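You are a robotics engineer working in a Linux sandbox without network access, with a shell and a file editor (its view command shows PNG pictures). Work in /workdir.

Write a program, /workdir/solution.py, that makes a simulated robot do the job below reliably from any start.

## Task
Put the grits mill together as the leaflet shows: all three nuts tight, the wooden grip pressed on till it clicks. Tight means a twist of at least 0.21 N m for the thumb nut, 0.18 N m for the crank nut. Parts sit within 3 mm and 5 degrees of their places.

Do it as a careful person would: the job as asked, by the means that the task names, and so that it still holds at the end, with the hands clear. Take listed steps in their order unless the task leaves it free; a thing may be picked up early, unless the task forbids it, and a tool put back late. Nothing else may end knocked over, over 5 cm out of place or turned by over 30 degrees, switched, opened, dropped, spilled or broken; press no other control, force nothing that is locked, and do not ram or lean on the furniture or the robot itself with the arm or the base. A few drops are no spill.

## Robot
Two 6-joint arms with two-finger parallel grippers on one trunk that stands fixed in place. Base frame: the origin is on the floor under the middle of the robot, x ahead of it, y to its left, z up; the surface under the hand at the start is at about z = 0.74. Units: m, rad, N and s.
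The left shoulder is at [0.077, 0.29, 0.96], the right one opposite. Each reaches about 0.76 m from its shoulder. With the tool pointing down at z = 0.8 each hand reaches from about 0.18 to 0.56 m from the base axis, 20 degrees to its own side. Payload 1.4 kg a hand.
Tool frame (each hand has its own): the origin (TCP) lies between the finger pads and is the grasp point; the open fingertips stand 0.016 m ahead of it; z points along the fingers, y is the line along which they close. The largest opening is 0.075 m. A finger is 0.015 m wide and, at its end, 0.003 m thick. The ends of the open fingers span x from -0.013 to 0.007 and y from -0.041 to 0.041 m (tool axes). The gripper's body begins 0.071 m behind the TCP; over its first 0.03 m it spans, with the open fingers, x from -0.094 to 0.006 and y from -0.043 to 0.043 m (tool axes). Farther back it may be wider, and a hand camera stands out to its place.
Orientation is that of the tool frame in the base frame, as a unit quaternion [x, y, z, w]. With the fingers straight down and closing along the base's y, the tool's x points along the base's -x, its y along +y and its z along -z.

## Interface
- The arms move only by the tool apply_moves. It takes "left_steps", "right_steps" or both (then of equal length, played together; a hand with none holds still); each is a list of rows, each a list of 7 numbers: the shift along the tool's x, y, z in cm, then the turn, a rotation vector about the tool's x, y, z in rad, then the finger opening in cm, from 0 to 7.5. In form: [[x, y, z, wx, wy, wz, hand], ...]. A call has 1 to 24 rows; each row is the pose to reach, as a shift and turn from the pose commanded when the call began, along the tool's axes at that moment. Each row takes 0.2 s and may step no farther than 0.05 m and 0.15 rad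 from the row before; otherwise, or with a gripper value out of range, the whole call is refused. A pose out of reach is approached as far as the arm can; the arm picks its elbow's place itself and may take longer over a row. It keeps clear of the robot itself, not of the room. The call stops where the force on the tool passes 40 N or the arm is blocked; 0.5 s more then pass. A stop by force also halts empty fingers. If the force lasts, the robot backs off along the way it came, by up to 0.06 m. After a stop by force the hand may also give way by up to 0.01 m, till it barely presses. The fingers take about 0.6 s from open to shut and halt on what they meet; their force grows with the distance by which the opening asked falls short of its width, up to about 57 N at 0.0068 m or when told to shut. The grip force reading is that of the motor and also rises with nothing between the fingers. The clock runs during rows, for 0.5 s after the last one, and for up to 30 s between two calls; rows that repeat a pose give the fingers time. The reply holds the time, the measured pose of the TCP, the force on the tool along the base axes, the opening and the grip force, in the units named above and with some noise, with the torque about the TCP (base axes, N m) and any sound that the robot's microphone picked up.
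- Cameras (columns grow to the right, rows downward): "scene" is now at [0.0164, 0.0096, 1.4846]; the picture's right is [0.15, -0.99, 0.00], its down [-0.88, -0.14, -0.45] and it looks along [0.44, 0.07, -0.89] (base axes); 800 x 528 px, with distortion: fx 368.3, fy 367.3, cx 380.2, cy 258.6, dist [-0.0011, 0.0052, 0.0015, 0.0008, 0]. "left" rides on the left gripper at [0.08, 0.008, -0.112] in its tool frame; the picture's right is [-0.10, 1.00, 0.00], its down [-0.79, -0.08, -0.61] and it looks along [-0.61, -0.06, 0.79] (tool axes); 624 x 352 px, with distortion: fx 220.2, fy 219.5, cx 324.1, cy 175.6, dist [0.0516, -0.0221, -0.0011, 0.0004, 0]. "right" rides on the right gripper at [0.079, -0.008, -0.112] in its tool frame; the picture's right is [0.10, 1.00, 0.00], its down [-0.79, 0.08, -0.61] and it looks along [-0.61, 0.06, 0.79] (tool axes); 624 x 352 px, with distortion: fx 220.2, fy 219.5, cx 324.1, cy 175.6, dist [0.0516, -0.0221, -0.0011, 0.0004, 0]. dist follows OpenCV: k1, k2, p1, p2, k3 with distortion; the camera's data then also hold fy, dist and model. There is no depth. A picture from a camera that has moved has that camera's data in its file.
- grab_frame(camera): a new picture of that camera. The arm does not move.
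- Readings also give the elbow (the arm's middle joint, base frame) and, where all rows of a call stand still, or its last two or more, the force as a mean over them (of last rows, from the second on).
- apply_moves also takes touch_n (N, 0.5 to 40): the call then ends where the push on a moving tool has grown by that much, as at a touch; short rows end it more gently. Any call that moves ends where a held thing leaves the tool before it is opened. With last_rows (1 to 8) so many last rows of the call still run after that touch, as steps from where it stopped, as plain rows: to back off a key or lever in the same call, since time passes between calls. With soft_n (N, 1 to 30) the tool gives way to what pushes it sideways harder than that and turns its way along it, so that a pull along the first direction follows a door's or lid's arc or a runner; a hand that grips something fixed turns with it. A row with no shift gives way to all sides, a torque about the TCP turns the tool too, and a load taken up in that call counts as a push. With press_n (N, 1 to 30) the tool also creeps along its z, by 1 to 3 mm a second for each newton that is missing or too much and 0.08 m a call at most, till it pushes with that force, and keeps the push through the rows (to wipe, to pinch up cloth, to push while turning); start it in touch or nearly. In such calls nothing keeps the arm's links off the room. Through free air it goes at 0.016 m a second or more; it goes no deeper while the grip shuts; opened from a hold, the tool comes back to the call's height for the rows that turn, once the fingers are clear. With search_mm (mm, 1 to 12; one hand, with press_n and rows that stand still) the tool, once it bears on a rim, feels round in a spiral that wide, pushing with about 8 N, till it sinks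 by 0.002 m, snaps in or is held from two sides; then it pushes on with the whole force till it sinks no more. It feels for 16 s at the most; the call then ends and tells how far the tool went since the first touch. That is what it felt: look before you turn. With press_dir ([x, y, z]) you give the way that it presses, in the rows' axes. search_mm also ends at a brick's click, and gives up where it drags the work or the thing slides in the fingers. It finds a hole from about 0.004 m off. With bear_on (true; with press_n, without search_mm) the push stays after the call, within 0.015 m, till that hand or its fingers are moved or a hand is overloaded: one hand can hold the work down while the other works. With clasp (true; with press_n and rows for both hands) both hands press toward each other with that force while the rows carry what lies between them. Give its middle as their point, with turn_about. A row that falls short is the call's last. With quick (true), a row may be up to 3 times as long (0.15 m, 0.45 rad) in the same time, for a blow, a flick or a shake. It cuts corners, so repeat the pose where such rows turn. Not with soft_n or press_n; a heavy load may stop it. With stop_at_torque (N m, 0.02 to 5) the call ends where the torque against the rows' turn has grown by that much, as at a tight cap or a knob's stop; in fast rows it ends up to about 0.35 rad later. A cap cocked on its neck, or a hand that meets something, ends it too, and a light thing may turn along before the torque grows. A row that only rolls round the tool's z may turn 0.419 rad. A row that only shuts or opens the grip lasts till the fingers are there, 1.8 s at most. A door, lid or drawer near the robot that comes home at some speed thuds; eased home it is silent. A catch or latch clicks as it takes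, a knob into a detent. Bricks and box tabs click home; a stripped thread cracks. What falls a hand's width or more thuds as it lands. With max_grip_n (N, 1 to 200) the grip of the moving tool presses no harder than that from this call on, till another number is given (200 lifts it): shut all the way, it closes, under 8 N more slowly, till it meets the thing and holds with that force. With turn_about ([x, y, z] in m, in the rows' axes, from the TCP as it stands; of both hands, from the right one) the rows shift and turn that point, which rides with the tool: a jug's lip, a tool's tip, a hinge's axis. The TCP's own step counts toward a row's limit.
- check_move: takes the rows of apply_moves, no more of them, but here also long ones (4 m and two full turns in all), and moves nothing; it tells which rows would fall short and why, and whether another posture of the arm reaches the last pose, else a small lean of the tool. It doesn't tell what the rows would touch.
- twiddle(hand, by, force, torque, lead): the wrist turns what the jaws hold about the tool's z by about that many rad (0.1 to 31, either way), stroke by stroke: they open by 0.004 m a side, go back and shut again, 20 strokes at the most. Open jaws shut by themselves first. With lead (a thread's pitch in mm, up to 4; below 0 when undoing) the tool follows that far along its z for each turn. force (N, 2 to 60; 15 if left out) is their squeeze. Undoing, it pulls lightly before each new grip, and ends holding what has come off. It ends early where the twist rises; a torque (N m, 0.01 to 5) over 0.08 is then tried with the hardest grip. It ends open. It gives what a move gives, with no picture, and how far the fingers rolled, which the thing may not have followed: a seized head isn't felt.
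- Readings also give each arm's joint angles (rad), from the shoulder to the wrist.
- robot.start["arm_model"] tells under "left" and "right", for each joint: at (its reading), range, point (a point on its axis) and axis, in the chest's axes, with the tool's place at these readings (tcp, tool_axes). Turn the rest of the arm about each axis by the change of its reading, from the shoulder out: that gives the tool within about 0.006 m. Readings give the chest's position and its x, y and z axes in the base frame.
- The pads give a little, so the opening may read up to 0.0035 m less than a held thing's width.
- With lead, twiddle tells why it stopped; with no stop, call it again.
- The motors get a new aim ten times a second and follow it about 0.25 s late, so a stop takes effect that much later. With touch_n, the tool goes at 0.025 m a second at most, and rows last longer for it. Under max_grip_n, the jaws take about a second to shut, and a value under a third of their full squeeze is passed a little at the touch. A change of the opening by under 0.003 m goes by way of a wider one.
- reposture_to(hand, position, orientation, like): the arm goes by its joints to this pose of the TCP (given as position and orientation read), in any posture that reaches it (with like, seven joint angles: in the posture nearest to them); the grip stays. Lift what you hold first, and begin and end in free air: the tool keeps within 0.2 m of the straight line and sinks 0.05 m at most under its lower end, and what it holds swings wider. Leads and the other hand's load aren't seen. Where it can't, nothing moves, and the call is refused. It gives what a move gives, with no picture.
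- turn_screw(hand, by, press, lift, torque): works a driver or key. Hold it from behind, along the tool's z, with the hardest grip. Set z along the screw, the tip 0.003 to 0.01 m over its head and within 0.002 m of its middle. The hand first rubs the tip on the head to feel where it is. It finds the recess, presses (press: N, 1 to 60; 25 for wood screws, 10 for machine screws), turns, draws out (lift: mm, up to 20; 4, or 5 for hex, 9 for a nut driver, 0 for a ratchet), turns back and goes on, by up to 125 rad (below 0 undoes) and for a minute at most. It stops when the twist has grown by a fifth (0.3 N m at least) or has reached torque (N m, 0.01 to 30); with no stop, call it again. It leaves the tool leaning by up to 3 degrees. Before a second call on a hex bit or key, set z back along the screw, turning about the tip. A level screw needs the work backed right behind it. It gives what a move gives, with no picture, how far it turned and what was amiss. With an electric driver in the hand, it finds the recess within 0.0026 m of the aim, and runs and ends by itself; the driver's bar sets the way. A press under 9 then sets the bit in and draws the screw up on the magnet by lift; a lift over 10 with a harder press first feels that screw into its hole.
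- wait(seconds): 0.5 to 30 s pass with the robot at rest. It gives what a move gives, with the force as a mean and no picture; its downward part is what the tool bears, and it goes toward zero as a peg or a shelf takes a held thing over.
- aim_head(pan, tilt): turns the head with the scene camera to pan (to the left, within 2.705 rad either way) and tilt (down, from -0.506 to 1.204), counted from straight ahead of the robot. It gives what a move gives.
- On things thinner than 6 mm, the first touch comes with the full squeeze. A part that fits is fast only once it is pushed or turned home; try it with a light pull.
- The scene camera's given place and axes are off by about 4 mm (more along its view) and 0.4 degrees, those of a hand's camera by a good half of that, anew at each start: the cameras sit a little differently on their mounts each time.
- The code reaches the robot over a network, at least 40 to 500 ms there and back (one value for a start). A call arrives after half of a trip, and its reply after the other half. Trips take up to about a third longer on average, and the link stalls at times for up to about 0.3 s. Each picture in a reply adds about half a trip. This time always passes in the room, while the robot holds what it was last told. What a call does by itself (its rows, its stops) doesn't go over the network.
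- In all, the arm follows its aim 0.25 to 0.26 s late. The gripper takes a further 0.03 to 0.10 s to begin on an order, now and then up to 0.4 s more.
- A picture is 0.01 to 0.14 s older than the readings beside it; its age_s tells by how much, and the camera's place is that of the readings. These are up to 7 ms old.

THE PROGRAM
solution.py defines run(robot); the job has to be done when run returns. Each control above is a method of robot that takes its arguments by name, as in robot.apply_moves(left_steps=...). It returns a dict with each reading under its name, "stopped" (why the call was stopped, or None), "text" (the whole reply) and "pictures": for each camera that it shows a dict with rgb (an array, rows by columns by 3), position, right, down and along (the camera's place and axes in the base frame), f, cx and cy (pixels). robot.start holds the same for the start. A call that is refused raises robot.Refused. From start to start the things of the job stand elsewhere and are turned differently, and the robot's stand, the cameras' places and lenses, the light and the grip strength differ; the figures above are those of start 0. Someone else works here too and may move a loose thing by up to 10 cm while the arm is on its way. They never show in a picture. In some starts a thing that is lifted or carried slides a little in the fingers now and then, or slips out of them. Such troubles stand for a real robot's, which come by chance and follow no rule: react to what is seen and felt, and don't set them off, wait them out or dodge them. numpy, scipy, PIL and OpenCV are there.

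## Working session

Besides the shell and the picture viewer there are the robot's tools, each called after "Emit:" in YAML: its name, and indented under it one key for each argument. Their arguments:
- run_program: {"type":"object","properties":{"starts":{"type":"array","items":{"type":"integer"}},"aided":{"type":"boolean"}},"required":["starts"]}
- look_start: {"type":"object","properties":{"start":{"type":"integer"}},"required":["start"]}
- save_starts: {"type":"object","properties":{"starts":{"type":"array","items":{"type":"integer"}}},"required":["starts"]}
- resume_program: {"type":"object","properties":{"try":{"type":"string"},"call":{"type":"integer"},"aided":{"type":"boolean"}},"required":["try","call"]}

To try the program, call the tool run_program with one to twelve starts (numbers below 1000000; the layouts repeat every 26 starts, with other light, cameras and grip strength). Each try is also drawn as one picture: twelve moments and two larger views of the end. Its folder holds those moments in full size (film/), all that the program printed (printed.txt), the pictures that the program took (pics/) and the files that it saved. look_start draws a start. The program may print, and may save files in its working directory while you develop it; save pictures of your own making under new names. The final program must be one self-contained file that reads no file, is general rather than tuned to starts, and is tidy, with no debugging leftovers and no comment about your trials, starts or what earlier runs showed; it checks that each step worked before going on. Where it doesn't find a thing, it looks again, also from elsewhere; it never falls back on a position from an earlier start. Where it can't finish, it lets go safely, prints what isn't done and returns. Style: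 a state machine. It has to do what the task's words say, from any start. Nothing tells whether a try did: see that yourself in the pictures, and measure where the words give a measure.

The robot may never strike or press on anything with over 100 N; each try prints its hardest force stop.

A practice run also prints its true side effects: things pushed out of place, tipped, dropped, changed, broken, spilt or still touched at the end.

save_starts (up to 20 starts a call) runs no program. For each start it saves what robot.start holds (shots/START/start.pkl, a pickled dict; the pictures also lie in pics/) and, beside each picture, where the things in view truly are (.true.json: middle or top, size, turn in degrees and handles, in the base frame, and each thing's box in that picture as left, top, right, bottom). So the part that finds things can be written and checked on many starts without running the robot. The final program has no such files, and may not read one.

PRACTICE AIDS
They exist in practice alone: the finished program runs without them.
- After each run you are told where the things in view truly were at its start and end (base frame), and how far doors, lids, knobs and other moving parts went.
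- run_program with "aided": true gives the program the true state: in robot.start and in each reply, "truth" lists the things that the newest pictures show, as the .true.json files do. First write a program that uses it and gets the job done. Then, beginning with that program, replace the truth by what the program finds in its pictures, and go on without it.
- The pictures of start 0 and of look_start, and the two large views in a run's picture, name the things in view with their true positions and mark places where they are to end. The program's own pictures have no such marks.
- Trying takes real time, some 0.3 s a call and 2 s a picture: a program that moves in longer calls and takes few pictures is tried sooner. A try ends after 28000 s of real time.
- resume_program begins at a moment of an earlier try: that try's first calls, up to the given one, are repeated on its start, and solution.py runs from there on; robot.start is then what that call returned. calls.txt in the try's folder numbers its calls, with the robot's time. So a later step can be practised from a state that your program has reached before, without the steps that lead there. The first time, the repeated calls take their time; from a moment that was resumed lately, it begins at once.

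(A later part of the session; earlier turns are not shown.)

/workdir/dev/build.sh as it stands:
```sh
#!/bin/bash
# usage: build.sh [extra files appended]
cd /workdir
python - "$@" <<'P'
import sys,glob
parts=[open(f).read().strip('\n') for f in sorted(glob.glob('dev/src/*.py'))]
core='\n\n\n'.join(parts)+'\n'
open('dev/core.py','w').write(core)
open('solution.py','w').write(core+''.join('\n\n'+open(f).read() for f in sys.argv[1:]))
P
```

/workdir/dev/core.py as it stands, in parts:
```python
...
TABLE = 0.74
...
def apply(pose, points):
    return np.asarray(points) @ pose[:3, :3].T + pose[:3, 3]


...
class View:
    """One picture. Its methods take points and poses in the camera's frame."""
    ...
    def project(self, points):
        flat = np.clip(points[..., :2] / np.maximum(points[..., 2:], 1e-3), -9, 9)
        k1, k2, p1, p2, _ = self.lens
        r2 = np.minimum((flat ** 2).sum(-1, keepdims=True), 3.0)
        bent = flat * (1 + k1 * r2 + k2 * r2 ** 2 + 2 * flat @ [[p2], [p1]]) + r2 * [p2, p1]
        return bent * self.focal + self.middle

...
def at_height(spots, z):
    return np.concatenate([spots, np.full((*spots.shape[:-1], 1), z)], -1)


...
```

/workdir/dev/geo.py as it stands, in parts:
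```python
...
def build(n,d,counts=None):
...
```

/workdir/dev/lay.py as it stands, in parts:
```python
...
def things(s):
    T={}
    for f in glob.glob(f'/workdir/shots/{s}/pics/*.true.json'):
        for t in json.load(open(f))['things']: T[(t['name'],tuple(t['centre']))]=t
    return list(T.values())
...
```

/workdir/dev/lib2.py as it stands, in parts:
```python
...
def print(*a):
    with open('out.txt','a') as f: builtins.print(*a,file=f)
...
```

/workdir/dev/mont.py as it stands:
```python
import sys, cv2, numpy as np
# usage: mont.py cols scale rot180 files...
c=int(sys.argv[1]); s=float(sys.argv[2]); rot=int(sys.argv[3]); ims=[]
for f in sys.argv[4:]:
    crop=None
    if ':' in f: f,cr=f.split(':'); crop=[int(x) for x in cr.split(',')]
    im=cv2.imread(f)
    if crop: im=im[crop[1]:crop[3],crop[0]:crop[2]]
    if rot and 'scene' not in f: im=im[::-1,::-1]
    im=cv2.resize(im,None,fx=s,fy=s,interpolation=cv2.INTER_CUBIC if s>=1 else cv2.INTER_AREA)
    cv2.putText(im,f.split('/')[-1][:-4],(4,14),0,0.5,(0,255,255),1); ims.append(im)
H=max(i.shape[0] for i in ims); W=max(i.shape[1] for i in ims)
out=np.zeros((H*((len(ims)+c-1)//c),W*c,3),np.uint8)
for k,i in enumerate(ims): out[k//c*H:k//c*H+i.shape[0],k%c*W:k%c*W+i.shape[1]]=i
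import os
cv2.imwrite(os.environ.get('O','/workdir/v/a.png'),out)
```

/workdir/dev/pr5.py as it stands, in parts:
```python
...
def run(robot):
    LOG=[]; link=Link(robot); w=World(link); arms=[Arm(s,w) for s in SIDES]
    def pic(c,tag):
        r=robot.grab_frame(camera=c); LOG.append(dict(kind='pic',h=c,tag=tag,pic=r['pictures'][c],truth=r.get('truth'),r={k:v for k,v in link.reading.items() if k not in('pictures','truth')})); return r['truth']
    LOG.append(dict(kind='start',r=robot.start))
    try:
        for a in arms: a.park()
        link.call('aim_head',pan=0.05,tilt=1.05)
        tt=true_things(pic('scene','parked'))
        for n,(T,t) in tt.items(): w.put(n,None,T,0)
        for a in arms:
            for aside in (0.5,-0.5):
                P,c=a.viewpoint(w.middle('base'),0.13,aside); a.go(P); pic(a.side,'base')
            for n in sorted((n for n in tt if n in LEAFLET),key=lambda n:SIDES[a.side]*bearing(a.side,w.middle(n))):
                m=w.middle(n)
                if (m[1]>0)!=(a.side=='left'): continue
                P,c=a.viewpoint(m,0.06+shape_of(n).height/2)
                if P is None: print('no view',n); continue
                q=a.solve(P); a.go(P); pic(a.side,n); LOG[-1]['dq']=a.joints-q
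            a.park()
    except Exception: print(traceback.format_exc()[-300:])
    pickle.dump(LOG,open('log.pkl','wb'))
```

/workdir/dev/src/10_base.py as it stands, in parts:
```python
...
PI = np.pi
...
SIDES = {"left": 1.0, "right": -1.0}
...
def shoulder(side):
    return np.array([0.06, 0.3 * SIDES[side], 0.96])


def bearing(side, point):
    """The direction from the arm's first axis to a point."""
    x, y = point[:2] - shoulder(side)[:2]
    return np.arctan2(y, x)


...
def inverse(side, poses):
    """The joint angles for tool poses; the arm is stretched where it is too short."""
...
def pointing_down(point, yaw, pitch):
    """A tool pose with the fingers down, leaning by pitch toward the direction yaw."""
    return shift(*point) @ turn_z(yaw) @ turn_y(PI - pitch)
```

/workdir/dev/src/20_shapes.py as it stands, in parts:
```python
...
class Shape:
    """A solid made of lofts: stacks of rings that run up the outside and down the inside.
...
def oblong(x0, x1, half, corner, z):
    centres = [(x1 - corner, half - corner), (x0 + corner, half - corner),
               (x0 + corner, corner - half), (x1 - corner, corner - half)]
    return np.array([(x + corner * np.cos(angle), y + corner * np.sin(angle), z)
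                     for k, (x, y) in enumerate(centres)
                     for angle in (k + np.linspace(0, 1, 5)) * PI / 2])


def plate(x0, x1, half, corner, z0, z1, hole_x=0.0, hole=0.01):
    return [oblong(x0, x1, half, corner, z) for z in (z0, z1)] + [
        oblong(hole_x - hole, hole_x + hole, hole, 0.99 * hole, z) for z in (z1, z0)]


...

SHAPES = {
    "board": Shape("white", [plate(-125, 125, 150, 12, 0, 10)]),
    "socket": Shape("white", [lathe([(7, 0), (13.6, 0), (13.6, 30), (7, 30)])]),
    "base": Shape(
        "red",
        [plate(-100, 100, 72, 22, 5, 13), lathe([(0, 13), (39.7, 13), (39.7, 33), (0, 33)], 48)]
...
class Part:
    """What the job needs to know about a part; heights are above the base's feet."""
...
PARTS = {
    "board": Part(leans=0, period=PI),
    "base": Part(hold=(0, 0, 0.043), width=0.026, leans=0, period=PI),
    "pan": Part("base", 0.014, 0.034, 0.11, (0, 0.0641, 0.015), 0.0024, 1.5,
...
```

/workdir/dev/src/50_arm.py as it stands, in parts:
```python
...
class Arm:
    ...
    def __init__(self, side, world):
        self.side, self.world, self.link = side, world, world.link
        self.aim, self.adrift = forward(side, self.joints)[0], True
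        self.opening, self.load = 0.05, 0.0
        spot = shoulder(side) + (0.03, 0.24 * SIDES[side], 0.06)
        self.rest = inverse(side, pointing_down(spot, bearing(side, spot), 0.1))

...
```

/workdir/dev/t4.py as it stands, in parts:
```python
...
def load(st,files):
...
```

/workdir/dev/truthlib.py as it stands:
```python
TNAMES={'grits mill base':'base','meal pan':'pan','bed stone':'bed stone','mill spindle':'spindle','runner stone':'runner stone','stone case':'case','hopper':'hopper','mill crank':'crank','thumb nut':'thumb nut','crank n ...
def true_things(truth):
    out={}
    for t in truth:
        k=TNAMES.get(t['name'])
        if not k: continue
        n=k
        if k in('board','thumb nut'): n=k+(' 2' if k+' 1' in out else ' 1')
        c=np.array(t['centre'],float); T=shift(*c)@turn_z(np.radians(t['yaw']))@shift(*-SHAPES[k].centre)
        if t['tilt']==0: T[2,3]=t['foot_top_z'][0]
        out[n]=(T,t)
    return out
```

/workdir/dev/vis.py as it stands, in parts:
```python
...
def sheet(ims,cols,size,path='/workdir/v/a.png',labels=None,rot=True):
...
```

Emit:
run_program:
  starts: [108,112,116,120,124,125]
  aided: true

```text
start 108: the program ran to its end; ended at 91 s after 41 calls; force stops 0; side effects: none; picture: runs/014_start108/film.png
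truly, at the start (base frame, m): grits mill base middle [0.46, 0.167, 0.789], turned 3.0 degrees; meal pan middle [0.585, 0.45, 0.761], turned -53.0 degrees; bed stone middle [0.377, 0.574, 0.764], turned -103.0 degrees; mill spindle middle [0.494, 0.331, 0.821], turned -98.0 degrees; runner stone middle [0.4, 0.43, 0.769], turned -151.0 degrees; stone case middle [0.586, -0.203, 0.779], turned -78.0 degrees; hopper middle [0.412, -0.076, 0.777], turned -100.0 degrees; mill crank middle [0.448, -0.239, 0.764], turned -117.0 degrees; thumb nut middle [0.323, 0.081, 0.747], turned -83.0 degrees; thumb nut middle [0.37, 0.013, 0.747], turned -158.0 degrees; crank nut middle [0.374, -0.369, 0.748], turned 115.0 degrees; crank grip middle [0.308, -0.355, 0.752], turned -19.0 degrees; white board middle [0.435, 0.42, 0.76], turned -98.0 degrees; white board middle [0.449, -0.198, 0.745], turned -90.0 degrees
truly, at the end (base frame, m): grits mill base middle [0.46, 0.167, 0.789], turned 3.0 degrees; meal pan middle [0.585, 0.45, 0.761], turned -53.0 degrees; bed stone middle [0.377, 0.574, 0.764], turned -103.0 degrees; mill spindle middle [0.494, 0.331, 0.821], turned -98.0 degrees; runner stone middle [0.4, 0.43, 0.769], turned -151.0 degrees; stone case middle [0.586, -0.203, 0.779], turned -78.0 degrees; hopper middle [0.412, -0.076, 0.777], turned -100.0 degrees; mill crank middle [0.448, -0.239, 0.764], turned -117.0 degrees; thumb nut middle [0.323, 0.081, 0.747], turned -83.0 degrees; thumb nut middle [0.37, 0.013, 0.747], turned -158.0 degrees; crank nut middle [0.374, -0.369, 0.748], turned 115.0 degrees; crank grip middle [0.308, -0.355, 0.752], turned -19.0 degrees; white board middle [0.435, 0.42, 0.76], turned -98.0 degrees

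start 112: the program ran to its end; ended at 89 s after 42 calls; force stops 0; side effects: none; picture: runs/014_start112/film.png
truly, at the start (base frame, m): grits mill base middle [0.6, 0.067, 0.789], turned -69.0 degrees; meal pan middle [0.637, 0.446, 0.76], turned -141.0 degrees; bed stone middle [0.448, 0.429, 0.767], turned 145.0 degrees; mill spindle middle [0.546, 0.287, 0.821], turned -96.0 degrees; runner stone middle [0.389, 0.29, 0.769], turned 119.0 degrees; stone case middle [0.68, -0.305, 0.775], turned 13.0 degrees; hopper middle [0.4, 0.049, 0.767], turned 11.0 degrees; mill crank middle [0.384, -0.205, 0.764], turned -7.0 degrees; thumb nut middle [0.519, -0.19, 0.757], turned 54.0 degrees; thumb nut middle [0.338, -0.341, 0.752], turned -40.0 degrees; crank nut middle [0.517, -0.119, 0.758], turned 68.0 degrees; crank grip middle [0.368, -0.049, 0.76], turned -94.0 degrees; white board middle [0.509, -0.238, 0.745], turned -98.0 degrees; white board middle [0.484, 0.374, 0.76], turned -96.0 degrees
truly, at the end (base frame, m): grits mill base middle [0.6, 0.067, 0.789], turned -69.0 degrees; meal pan middle [0.637, 0.446, 0.76], turned -141.0 degrees; bed stone middle [0.448, 0.429, 0.767], turned 145.0 degrees; mill spindle middle [0.546, 0.287, 0.821], turned -96.0 degrees; runner stone middle [0.389, 0.29, 0.769], turned 119.0 degrees; stone case middle [0.68, -0.305, 0.775], turned 13.0 degrees; hopper middle [0.4, 0.049, 0.767], turned 11.0 degrees; mill crank middle [0.384, -0.205, 0.764], turned -7.0 degrees; thumb nut middle [0.519, -0.19, 0.757], turned 54.0 degrees; thumb nut middle [0.338, -0.341, 0.752], turned -40.0 degrees; crank nut middle [0.517, -0.119, 0.758], turned 68.0 degrees; crank grip middle [0.368, -0.049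, 0.76], turned -94.0 degrees

start 116: the program ran to its end; ended at 3 s after 2 calls; force stops 0; side effects: none; picture: runs/014_start116/film.png
truly, at the start (base frame, m): grits mill base middle [0.408, -0.045, 0.789], turned 178.0 degrees; meal pan middle [0.652, 0.285, 0.758], turned 96.0 degrees; bed stone middle [0.37, 0.429, 0.764], turned 169.0 degrees; mill spindle middle [0.54, 0.189, 0.821], turned -95.0 degrees; runner stone middle [0.339, 0.211, 0.769], turned -98.0 degrees; stone case middle [0.614, -0.395, 0.779], turned 82.0 degrees; hopper middle [0.588, -0.034, 0.767], turned -28.0 degrees; mill crank middle [0.421, -0.182, 0.754], turned -174.0 degrees; thumb nut middle [0.329, -0.236, 0.754], turned 86.0 degrees; thumb nut middle [0.393, -0.531, 0.747], turned 153.0 degrees; crank nut middle [0.338, -0.494, 0.748], turned 138.0 degrees; crank grip middle [0.457, -0.364, 0.77], turned 102.0 degrees; white board middle [0.477, 0.275, 0.76], turned -95.0 degrees; white board middle [0.498, -0.364, 0.745], turned -94.0 degrees
truly, at the end (base frame, m): grits mill base middle [0.408, -0.045, 0.789], turned 178.0 degrees; meal pan middle [0.652, 0.285, 0.758], turned 96.0 degrees; bed stone middle [0.37, 0.429, 0.764], turned 169.0 degrees; mill spindle middle [0.54, 0.189, 0.821], turned -95.0 degrees; runner stone middle [0.339, 0.211, 0.769], turned -98.0 degrees; stone case middle [0.614, -0.395, 0.779], turned 82.0 degrees; hopper middle [0.588, -0.034, 0.767], turned -28.0 degrees; mill crank middle [0.421, -0.182, 0.754], turned -174.0 degrees; thumb nut middle [0.329, -0.236, 0.754], turned 86.0 degrees; thumb nut middle [0.393, -0.531, 0.747], turned 153.0 degrees; crank nut middle [0.338, -0.494, 0.748], turned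 138.0 degrees; crank grip middle [0.457, -0.364, 0.77], turned 102.0 degrees; white board middle [0.498, -0.364, 0.745], turned -94.0 degrees; white board middle [0.477, 0.275, 0.76], turned -95.0 degrees
ons)
           ~~~~~~~~~^^^^^^^^^^^^^^^^^^^^^^^^^^^^^^^^^^^^^
  File "solution.py", line 946, in send
    raise Setback(f"the {self.side} arm stopped: {trouble}")
<run_path>.Setback: the left arm stopped: stopped in row 9 (left hand): the arm was blocked; the commanded pose is now the measured one

start 120: the program ran to its end; ended at 7 s after 3 calls; force stops 0; side effects: none; picture: runs/014_start120/film.png
truly, at the start (base frame, m): grits mill base middle [0.494, -0.062, 0.789], turned 57.0 degrees; meal pan middle [0.488, 0.349, 0.761], turned 21.0 degrees; bed stone middle [0.313, 0.383, 0.767], turned 74.0 degrees; mill spindle middle [0.45, 0.173, 0.821], turned -97.0 degrees; runner stone middle [0.232, 0.043, 0.759], turned 57.0 degrees; stone case middle [0.507, -0.448, 0.779], turned 57.0 degrees; hopper middle [0.29, -0.154, 0.767], turned 45.0 degrees; mill crank middle [0.251, -0.364, 0.764], turned 129.0 degrees; thumb nut middle [0.372, -0.495, 0.747], turned 42.0 degrees; thumb nut middle [0.293, -0.502, 0.747], turned -157.0 degrees; crank nut middle [0.199, -0.466, 0.748], turned 7.0 degrees; crank grip middle [0.368, -0.349, 0.77], turned -47.0 degrees; white board middle [0.395, -0.355, 0.745], turned -90.0 degrees; white board middle [0.39, 0.261, 0.76], turned -97.0 degrees
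truly, at the end (base frame, m): grits mill base middle [0.494, -0.062, 0.789], turned 57.0 degrees; meal pan middle [0.488, 0.349, 0.761], turned 21.0 degrees; bed stone middle [0.313, 0.383, 0.767], turned 74.0 degrees; mill spindle middle [0.45, 0.173, 0.821], turned -97.0 degrees; runner stone middle [0.232, 0.043, 0.759], turned 57.0 degrees; stone case middle [0.507, -0.448, 0.779], turned 57.0 degrees; hopper middle [0.29, -0.154, 0.767], turned 45.0 degrees; mill crank middle [0.251, -0.364, 0.764], turned 129.0 degrees; thumb nut middle [0.372, -0.495, 0.747], turned 42.0 degrees; thumb nut middle [0.293, -0.502, 0.747], turned -157.0 degrees; crank nut middle [0.199, -0.466, 0.748], turned 7.0 degrees; crank grip middle [0.368, -0.349, 0.77], turned -47.0 degrees; white board middle [0.395, -0.355, 0.745], turned -90.0 degrees; white board middle [0.39, 0.261, 0.76], turned -97.0 degrees
ons)
           ~~~~~~~~~^^^^^^^^^^^^^^^^^^^^^^^^^^^^^^^^^^^^^
  File "solution.py", line 946, in send
    raise Setback(f"the {self.side} arm stopped: {trouble}")
<run_path>.Setback: the left arm stopped: stopped in row 4 (left hand): the arm was blocked; the commanded pose is now the measured one

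start 124: the program ran to its end; ended at 101 s after 43 calls; force stops 0; side effects: none; picture: runs/014_start124/film.png
truly, at the start (base frame, m): grits mill base middle [0.388, 0.13, 0.789], turned 83.0 degrees; meal pan middle [0.466, 0.523, 0.761], turned 2.0 degrees; bed stone middle [0.302, 0.553, 0.765], turned -77.0 degrees; mill spindle middle [0.447, 0.323, 0.821], turned -95.0 degrees; runner stone middle [0.246, 0.354, 0.769], turned 114.0 degrees; stone case middle [0.49, -0.259, 0.779], turned 33.0 degrees; hopper middle [0.291, -0.358, 0.771], turned 45.0 degrees; mill crank middle [0.247, 0.029, 0.754], turned 86.0 degrees; thumb nut middle [0.404, -0.137, 0.757], turned -115.0 degrees; thumb nut middle [0.275, -0.182, 0.75], turned 67.0 degrees; crank nut middle [0.336, -0.078, 0.758], turned -16.0 degrees; crank grip middle [0.205, -0.095, 0.76], turned 121.0 degrees; white board middle [0.436, -0.183, 0.745], turned -85.0 degrees; white board middle [0.384, 0.409, 0.76], turned -95.0 degrees
truly, at the end (base frame, m): grits mill base middle [0.388, 0.13, 0.789], turned 83.0 degrees; meal pan middle [0.466, 0.523, 0.761], turned 2.0 degrees; bed stone middle [0.302, 0.553, 0.765], turned -77.0 degrees; mill spindle middle [0.447, 0.323, 0.821], turned -95.0 degrees; runner stone middle [0.246, 0.354, 0.769], turned 114.0 degrees; stone case middle [0.49, -0.259, 0.779], turned 33.0 degrees; hopper middle [0.291, -0.358, 0.771], turned 45.0 degrees; mill crank middle [0.247, 0.029, 0.754], turned 86.0 degrees; thumb nut middle [0.404, -0.137, 0.757], turned -115.0 degrees; thumb nut middle [0.275, -0.182, 0.75], turned 67.0 degrees; crank nut middle [0.336, -0.078, 0.758], turned -16.0 degrees; crank grip middle [0.205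, -0.095, 0.76], turned 121.0 degrees; white board middle [0.384, 0.409, 0.76], turned -95.0 degrees

start 125: the program ran to its end; ended at 8 s after 3 calls; force stops 0; side effects: none; picture: runs/014_start125/film.png
truly, at the start (base frame, m): grits mill base middle [0.385, 0.001, 0.789], turned -180.0 degrees; meal pan middle [0.513, 0.375, 0.761], turned -27.0 degrees; bed stone middle [0.233, 0.377, 0.767], turned -43.0 degrees; mill spindle middle [0.459, 0.22, 0.821], turned -86.0 degrees; runner stone middle [0.229, 0.232, 0.768], turned -59.0 degrees; stone case middle [0.376, -0.232, 0.779], turned -8.0 degrees; hopper middle [0.552, -0.025, 0.767], turned -170.0 degrees; mill crank middle [0.388, -0.454, 0.757], turned -7.0 degrees; thumb nut middle [0.223, -0.319, 0.747], turned -4.0 degrees; thumb nut middle [0.573, -0.116, 0.747], turned 130.0 degrees; crank nut middle [0.229, -0.117, 0.748], turned 82.0 degrees; crank grip middle [0.554, -0.174, 0.76], turned 149.0 degrees; white board middle [0.411, -0.309, 0.745], turned -92.0 degrees; white board middle [0.383, 0.295, 0.76], turned -86.0 degrees
truly, at the end (base frame, m): grits mill base middle [0.385, 0.001, 0.789], turned -180.0 degrees; meal pan middle [0.513, 0.375, 0.761], turned -27.0 degrees; bed stone middle [0.233, 0.377, 0.767], turned -43.0 degrees; mill spindle middle [0.459, 0.22, 0.821], turned -86.0 degrees; runner stone middle [0.229, 0.232, 0.768], turned -59.0 degrees; stone case middle [0.376, -0.232, 0.779], turned -8.0 degrees; hopper middle [0.552, -0.025, 0.767], turned -170.0 degrees; mill crank middle [0.388, -0.454, 0.757], turned -7.0 degrees; thumb nut middle [0.223, -0.319, 0.747], turned -4.0 degrees; thumb nut middle [0.573, -0.116, 0.747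], turned 130.0 degrees; crank nut middle [0.229, -0.117, 0.748], turned 82.0 degrees; crank grip middle [0.554, -0.174, 0.76], turned 149.0 degrees; white board middle [0.411, -0.309, 0.745], turned -92.0 degrees; white board middle [0.383, 0.295, 0.76], turned -86.0 degrees
ons)
           ~~~~~~~~~^^^^^^^^^^^^^^^^^^^^^^^^^^^^^^^^^^^^^
  File "solution.py", line 946, in send
    raise Setback(f"the {self.side} arm stopped: {trouble}")
<run_path>.Setback: the left arm stopped: stopped in row 3 (left hand): the arm was blocked; the commanded pose is now the measured one
```

```bash
cd /workdir; ls runs/014_start116/film | tail -3; python dev/mont.py 3 0.66 0 runs/014_start116/pics/*scene*.png runs/014_start120/pics/*scene*.png runs/014_start125/pics/*scene*.png $(ls runs/014_start108/pics/*scene*.png | tail -1) $(ls runs/014_start112/pics/*scene*.png | tail -1) $(ls runs/014_start124/pics/*scene*.png | tail -1) $(ls runs/014_start116/film/* | tail -1) $(ls runs/014_start120/film/* | tail -1) $(ls runs/014_start125/film/* | tail -1); cut -c1-200 runs/014_start116/calls.txt
```

```text
09_3s.png
10_3s.png
11_3s.png
1 0.8 s reposture_to
2 3.2 s apply_moves
```

View /workdir/v/a.png

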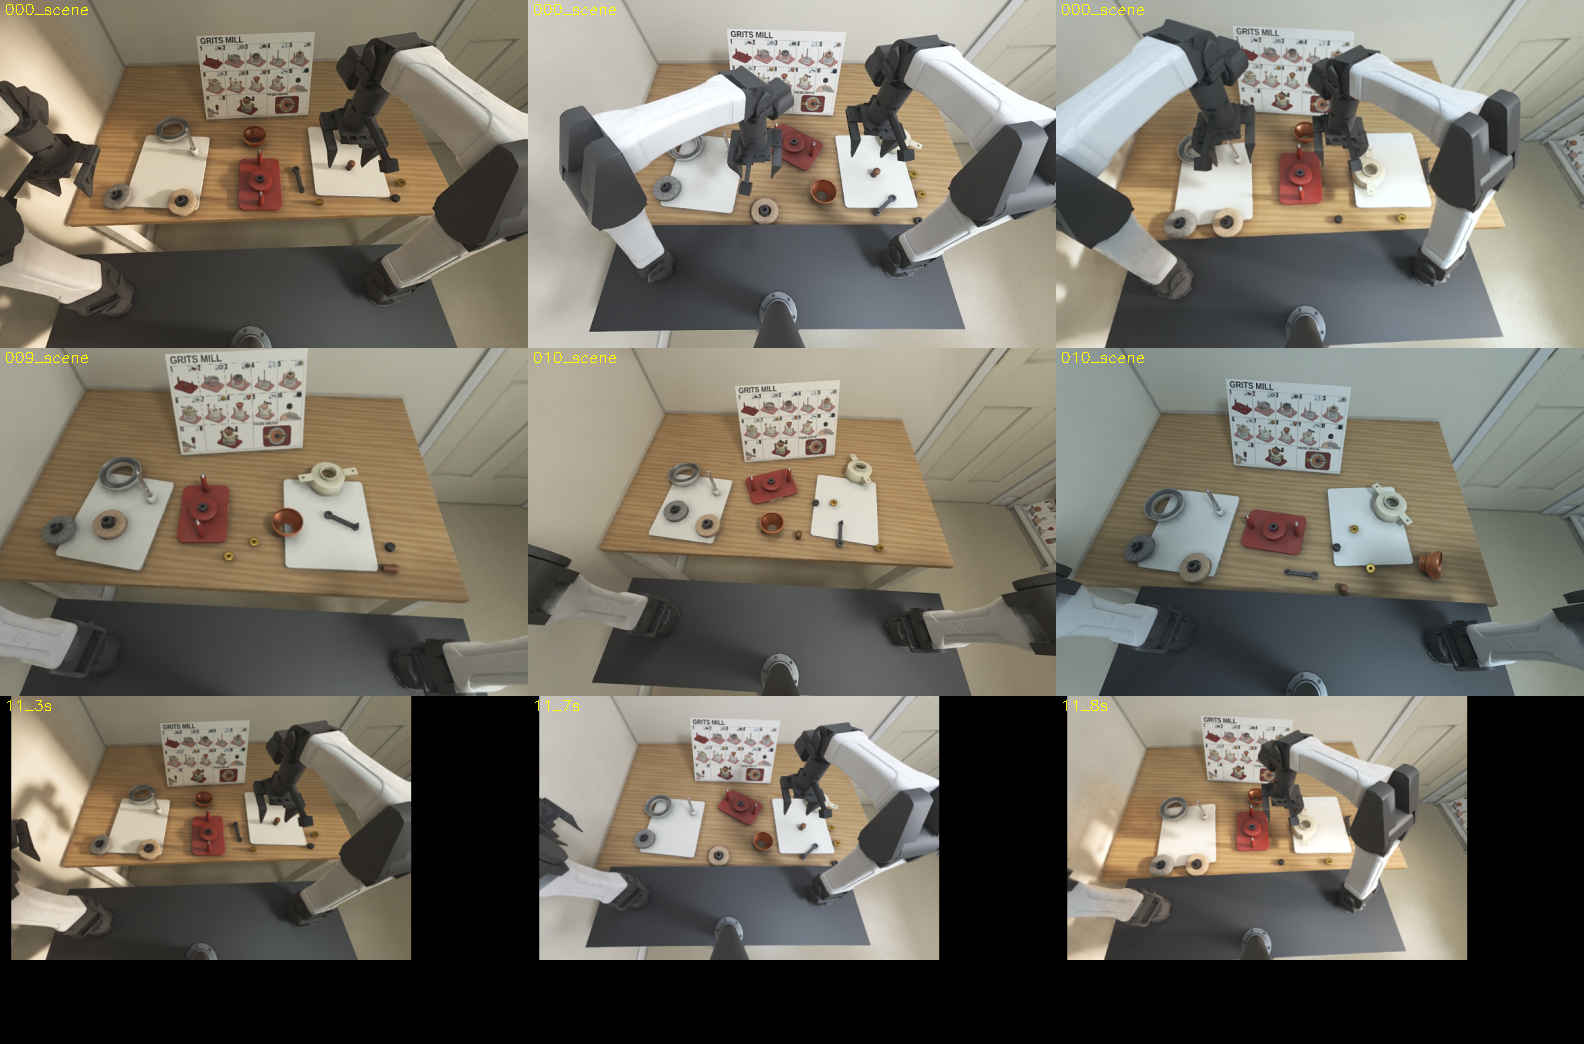

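```bash
cd /workdir
cat > dev/t12.py <<'E'
import sys,pickle; sys.path[:0]=['/workdir/dev']
from core import *
import lay, vis
ims=[]
G=np.dstack(np.meshgrid(np.arange(1.3,0.1,-.005),np.arange(1.0,-1.0,-.005),indexing='ij'))
for n in range(26):
    s=pickle.load(open(f'shots/{n}/start.pkl','rb')); print(n,np.round(s['left_position'],2),np.round(s['right_position'],2),[(t['centre'],t['size'],t['yaw'],t['tilt']) for t in lay.things(n) if t['name']=='leaflet']) if n in(0,2,6,11,12,13,14,15) else 0
pics=[pickle.load(open(f'runs/014_start{n}/log.pkl','rb'))[1]['pic'] for n in (108,112,124)]+[pickle.load(open(f'runs/014_start{n}/log.pkl','rb'))[0]['r']['pictures']['scene'] for n in (116,120,125)]
for p in pics:
    v=View('s',p); im=cv2.remap(p['rgb'],v.project(apply(inv(v.given),at_height(G,TABLE))).astype(np.float32),None,cv2.INTER_LINEAR)[:,:,::-1].copy()
    im[::20,::2]=(255,0,0); im[::2,::20]=(255,0,0); ims.append(im)
vis.sheet(ims,3,(520,312),rot=False)
E
python dev/t12.py
```

```text
0 [0.31 0.12 0.97] [ 0.31 -0.13  0.97] [([0.734, 0.133, 0.873], [0.42, 0.193, 0.265], -82.0, 0)]
2 [0.31 0.11 0.97] [ 0.29 -0.16  1.02] [([0.724, -0.041, 0.873], [0.42, 0.193, 0.265], -87.0, 0)]
6 [0.34 0.19 0.97] [ 0.31 -0.3   0.96] [([0.718, 0.071, 0.873], [0.42, 0.193, 0.265], -79.0, 0)]
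11 [0.32 0.23 0.96] [ 0.26 -0.06  0.97] [([0.684, 0.037, 0.873], [0.42, 0.193, 0.265], -97.0, 0)]
12 [0.29 0.42 0.96] [ 0.33 -0.21  0.99] []
13 [0.32 0.23 0.97] [ 0.32 -0.1   0.97] []
14 [0.34 0.2  0.97] [ 0.27 -0.45  0.96] []
15 [0.25 0.48 0.99] [ 0.31 -0.12  0.97] []
```

View /workdir/v/a.png

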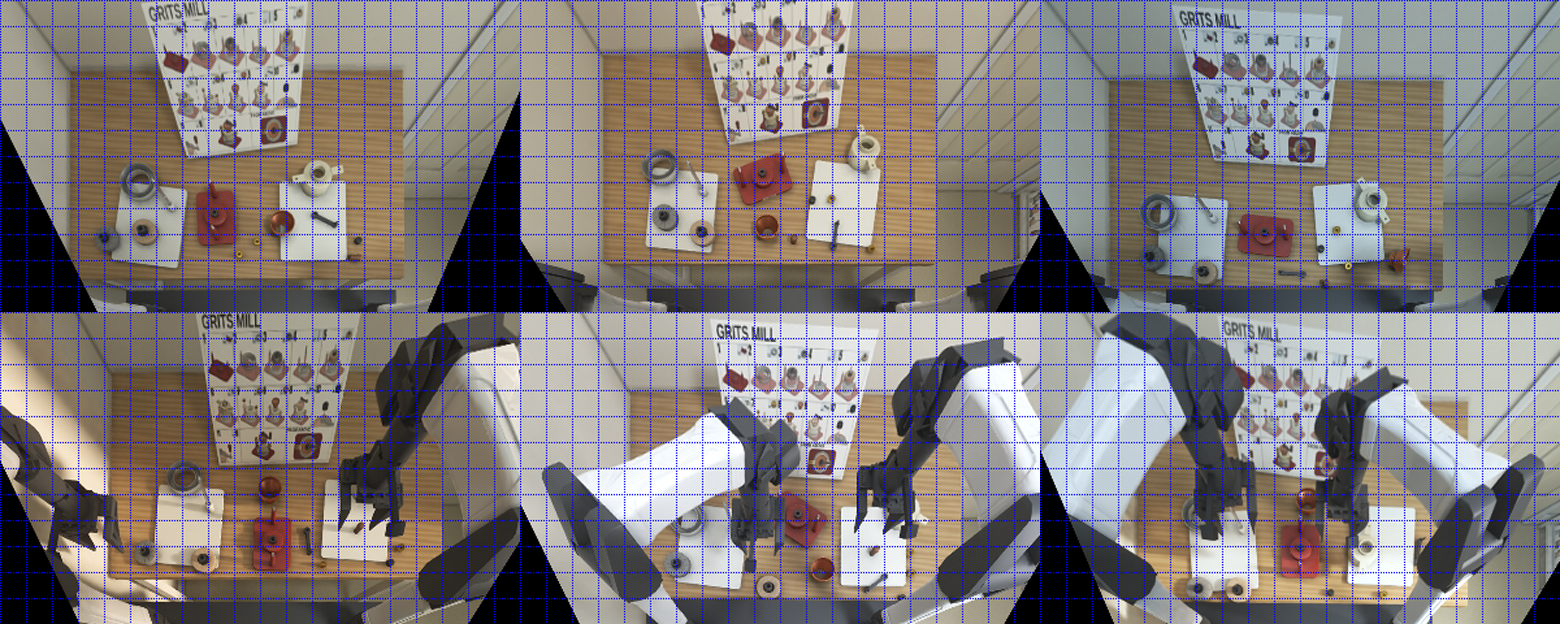

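```bash
cd /workdir; python - <<'E'
p='dev/src/50_arm.py'; s=open(p).read()
s=s.replace('''        spot = shoulder(side) + (0.03, 0.24 * SIDES[side], 0.06)
        self.rest = inverse(side, pointing_down(spot, bearing(side, spot), 0.1))''','''        spot = shoulder(side) + (0.115, 0.11 * SIDES[side], 0.08)
        self.rest = inverse(side, pointing_down(spot, bearing(side, spot), 0.25))''')
open(p,'w').write(s)
p='dev/src/20_shapes.py'; s=open(p).read()
s=s.replace('''SHAPES = {
''','''SHAPES = {
    "table": Shape("wood", [plate(-400, 400, 640, 1, 0, 1)]),
    "leaflet": Shape("white", [[oblong(x0, x1, half, 0.005, z) for x0, x1, half, z in (
        (0, 3, 210, 0), (140, 143, 210, 263), (141, 142, 1, 263), (1, 2, 1, 0))]]),
''')
s=s.replace('''    "board": Part(leans=0, period=PI),
''','''    "table": Part(leans=0, period=PI),
    "leaflet": Part(leans=0, period=2 * PI),
    "board": Part(leans=0, period=PI),
''')
open(p,'w').write(s)
E
dev/build.sh dev/truthlib.py dev/pr5.py; cd /tmp; python /workdir/dev/t11.py
```

```text
0 87.20000000000002 1.9719364643096924 [ 0.0788  0.0069 -0.1124] [-0.76 -0.45  1.91  1.43  1.57 -0.  ]
2 82.60000000000002 1.6488869190216064 [ 0.0797  0.0068 -0.1127] [-0.76 -0.45  1.91  1.43  1.57 -0.  ]
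8 82.2 1.7704851627349854 [ 0.0803  0.0082 -0.1126] [-0.76 -0.45  1.91  1.43  1.57 -0.  ]
15 82.2 1.6903104782104492 [ 0.0786  0.007  -0.1126] [-0.76 -0.45  1.91  1.43  1.57 -0.  ]
```

```bash
cd /workdir; sed -i "s/^    pickle.dump(LOG/    link.call('aim_head',pan=2.6,tilt=0)\n    pickle.dump(LOG/" dev/pr5.py; dev/build.sh dev/truthlib.py dev/pr5.py
```

```text
(no output)
```

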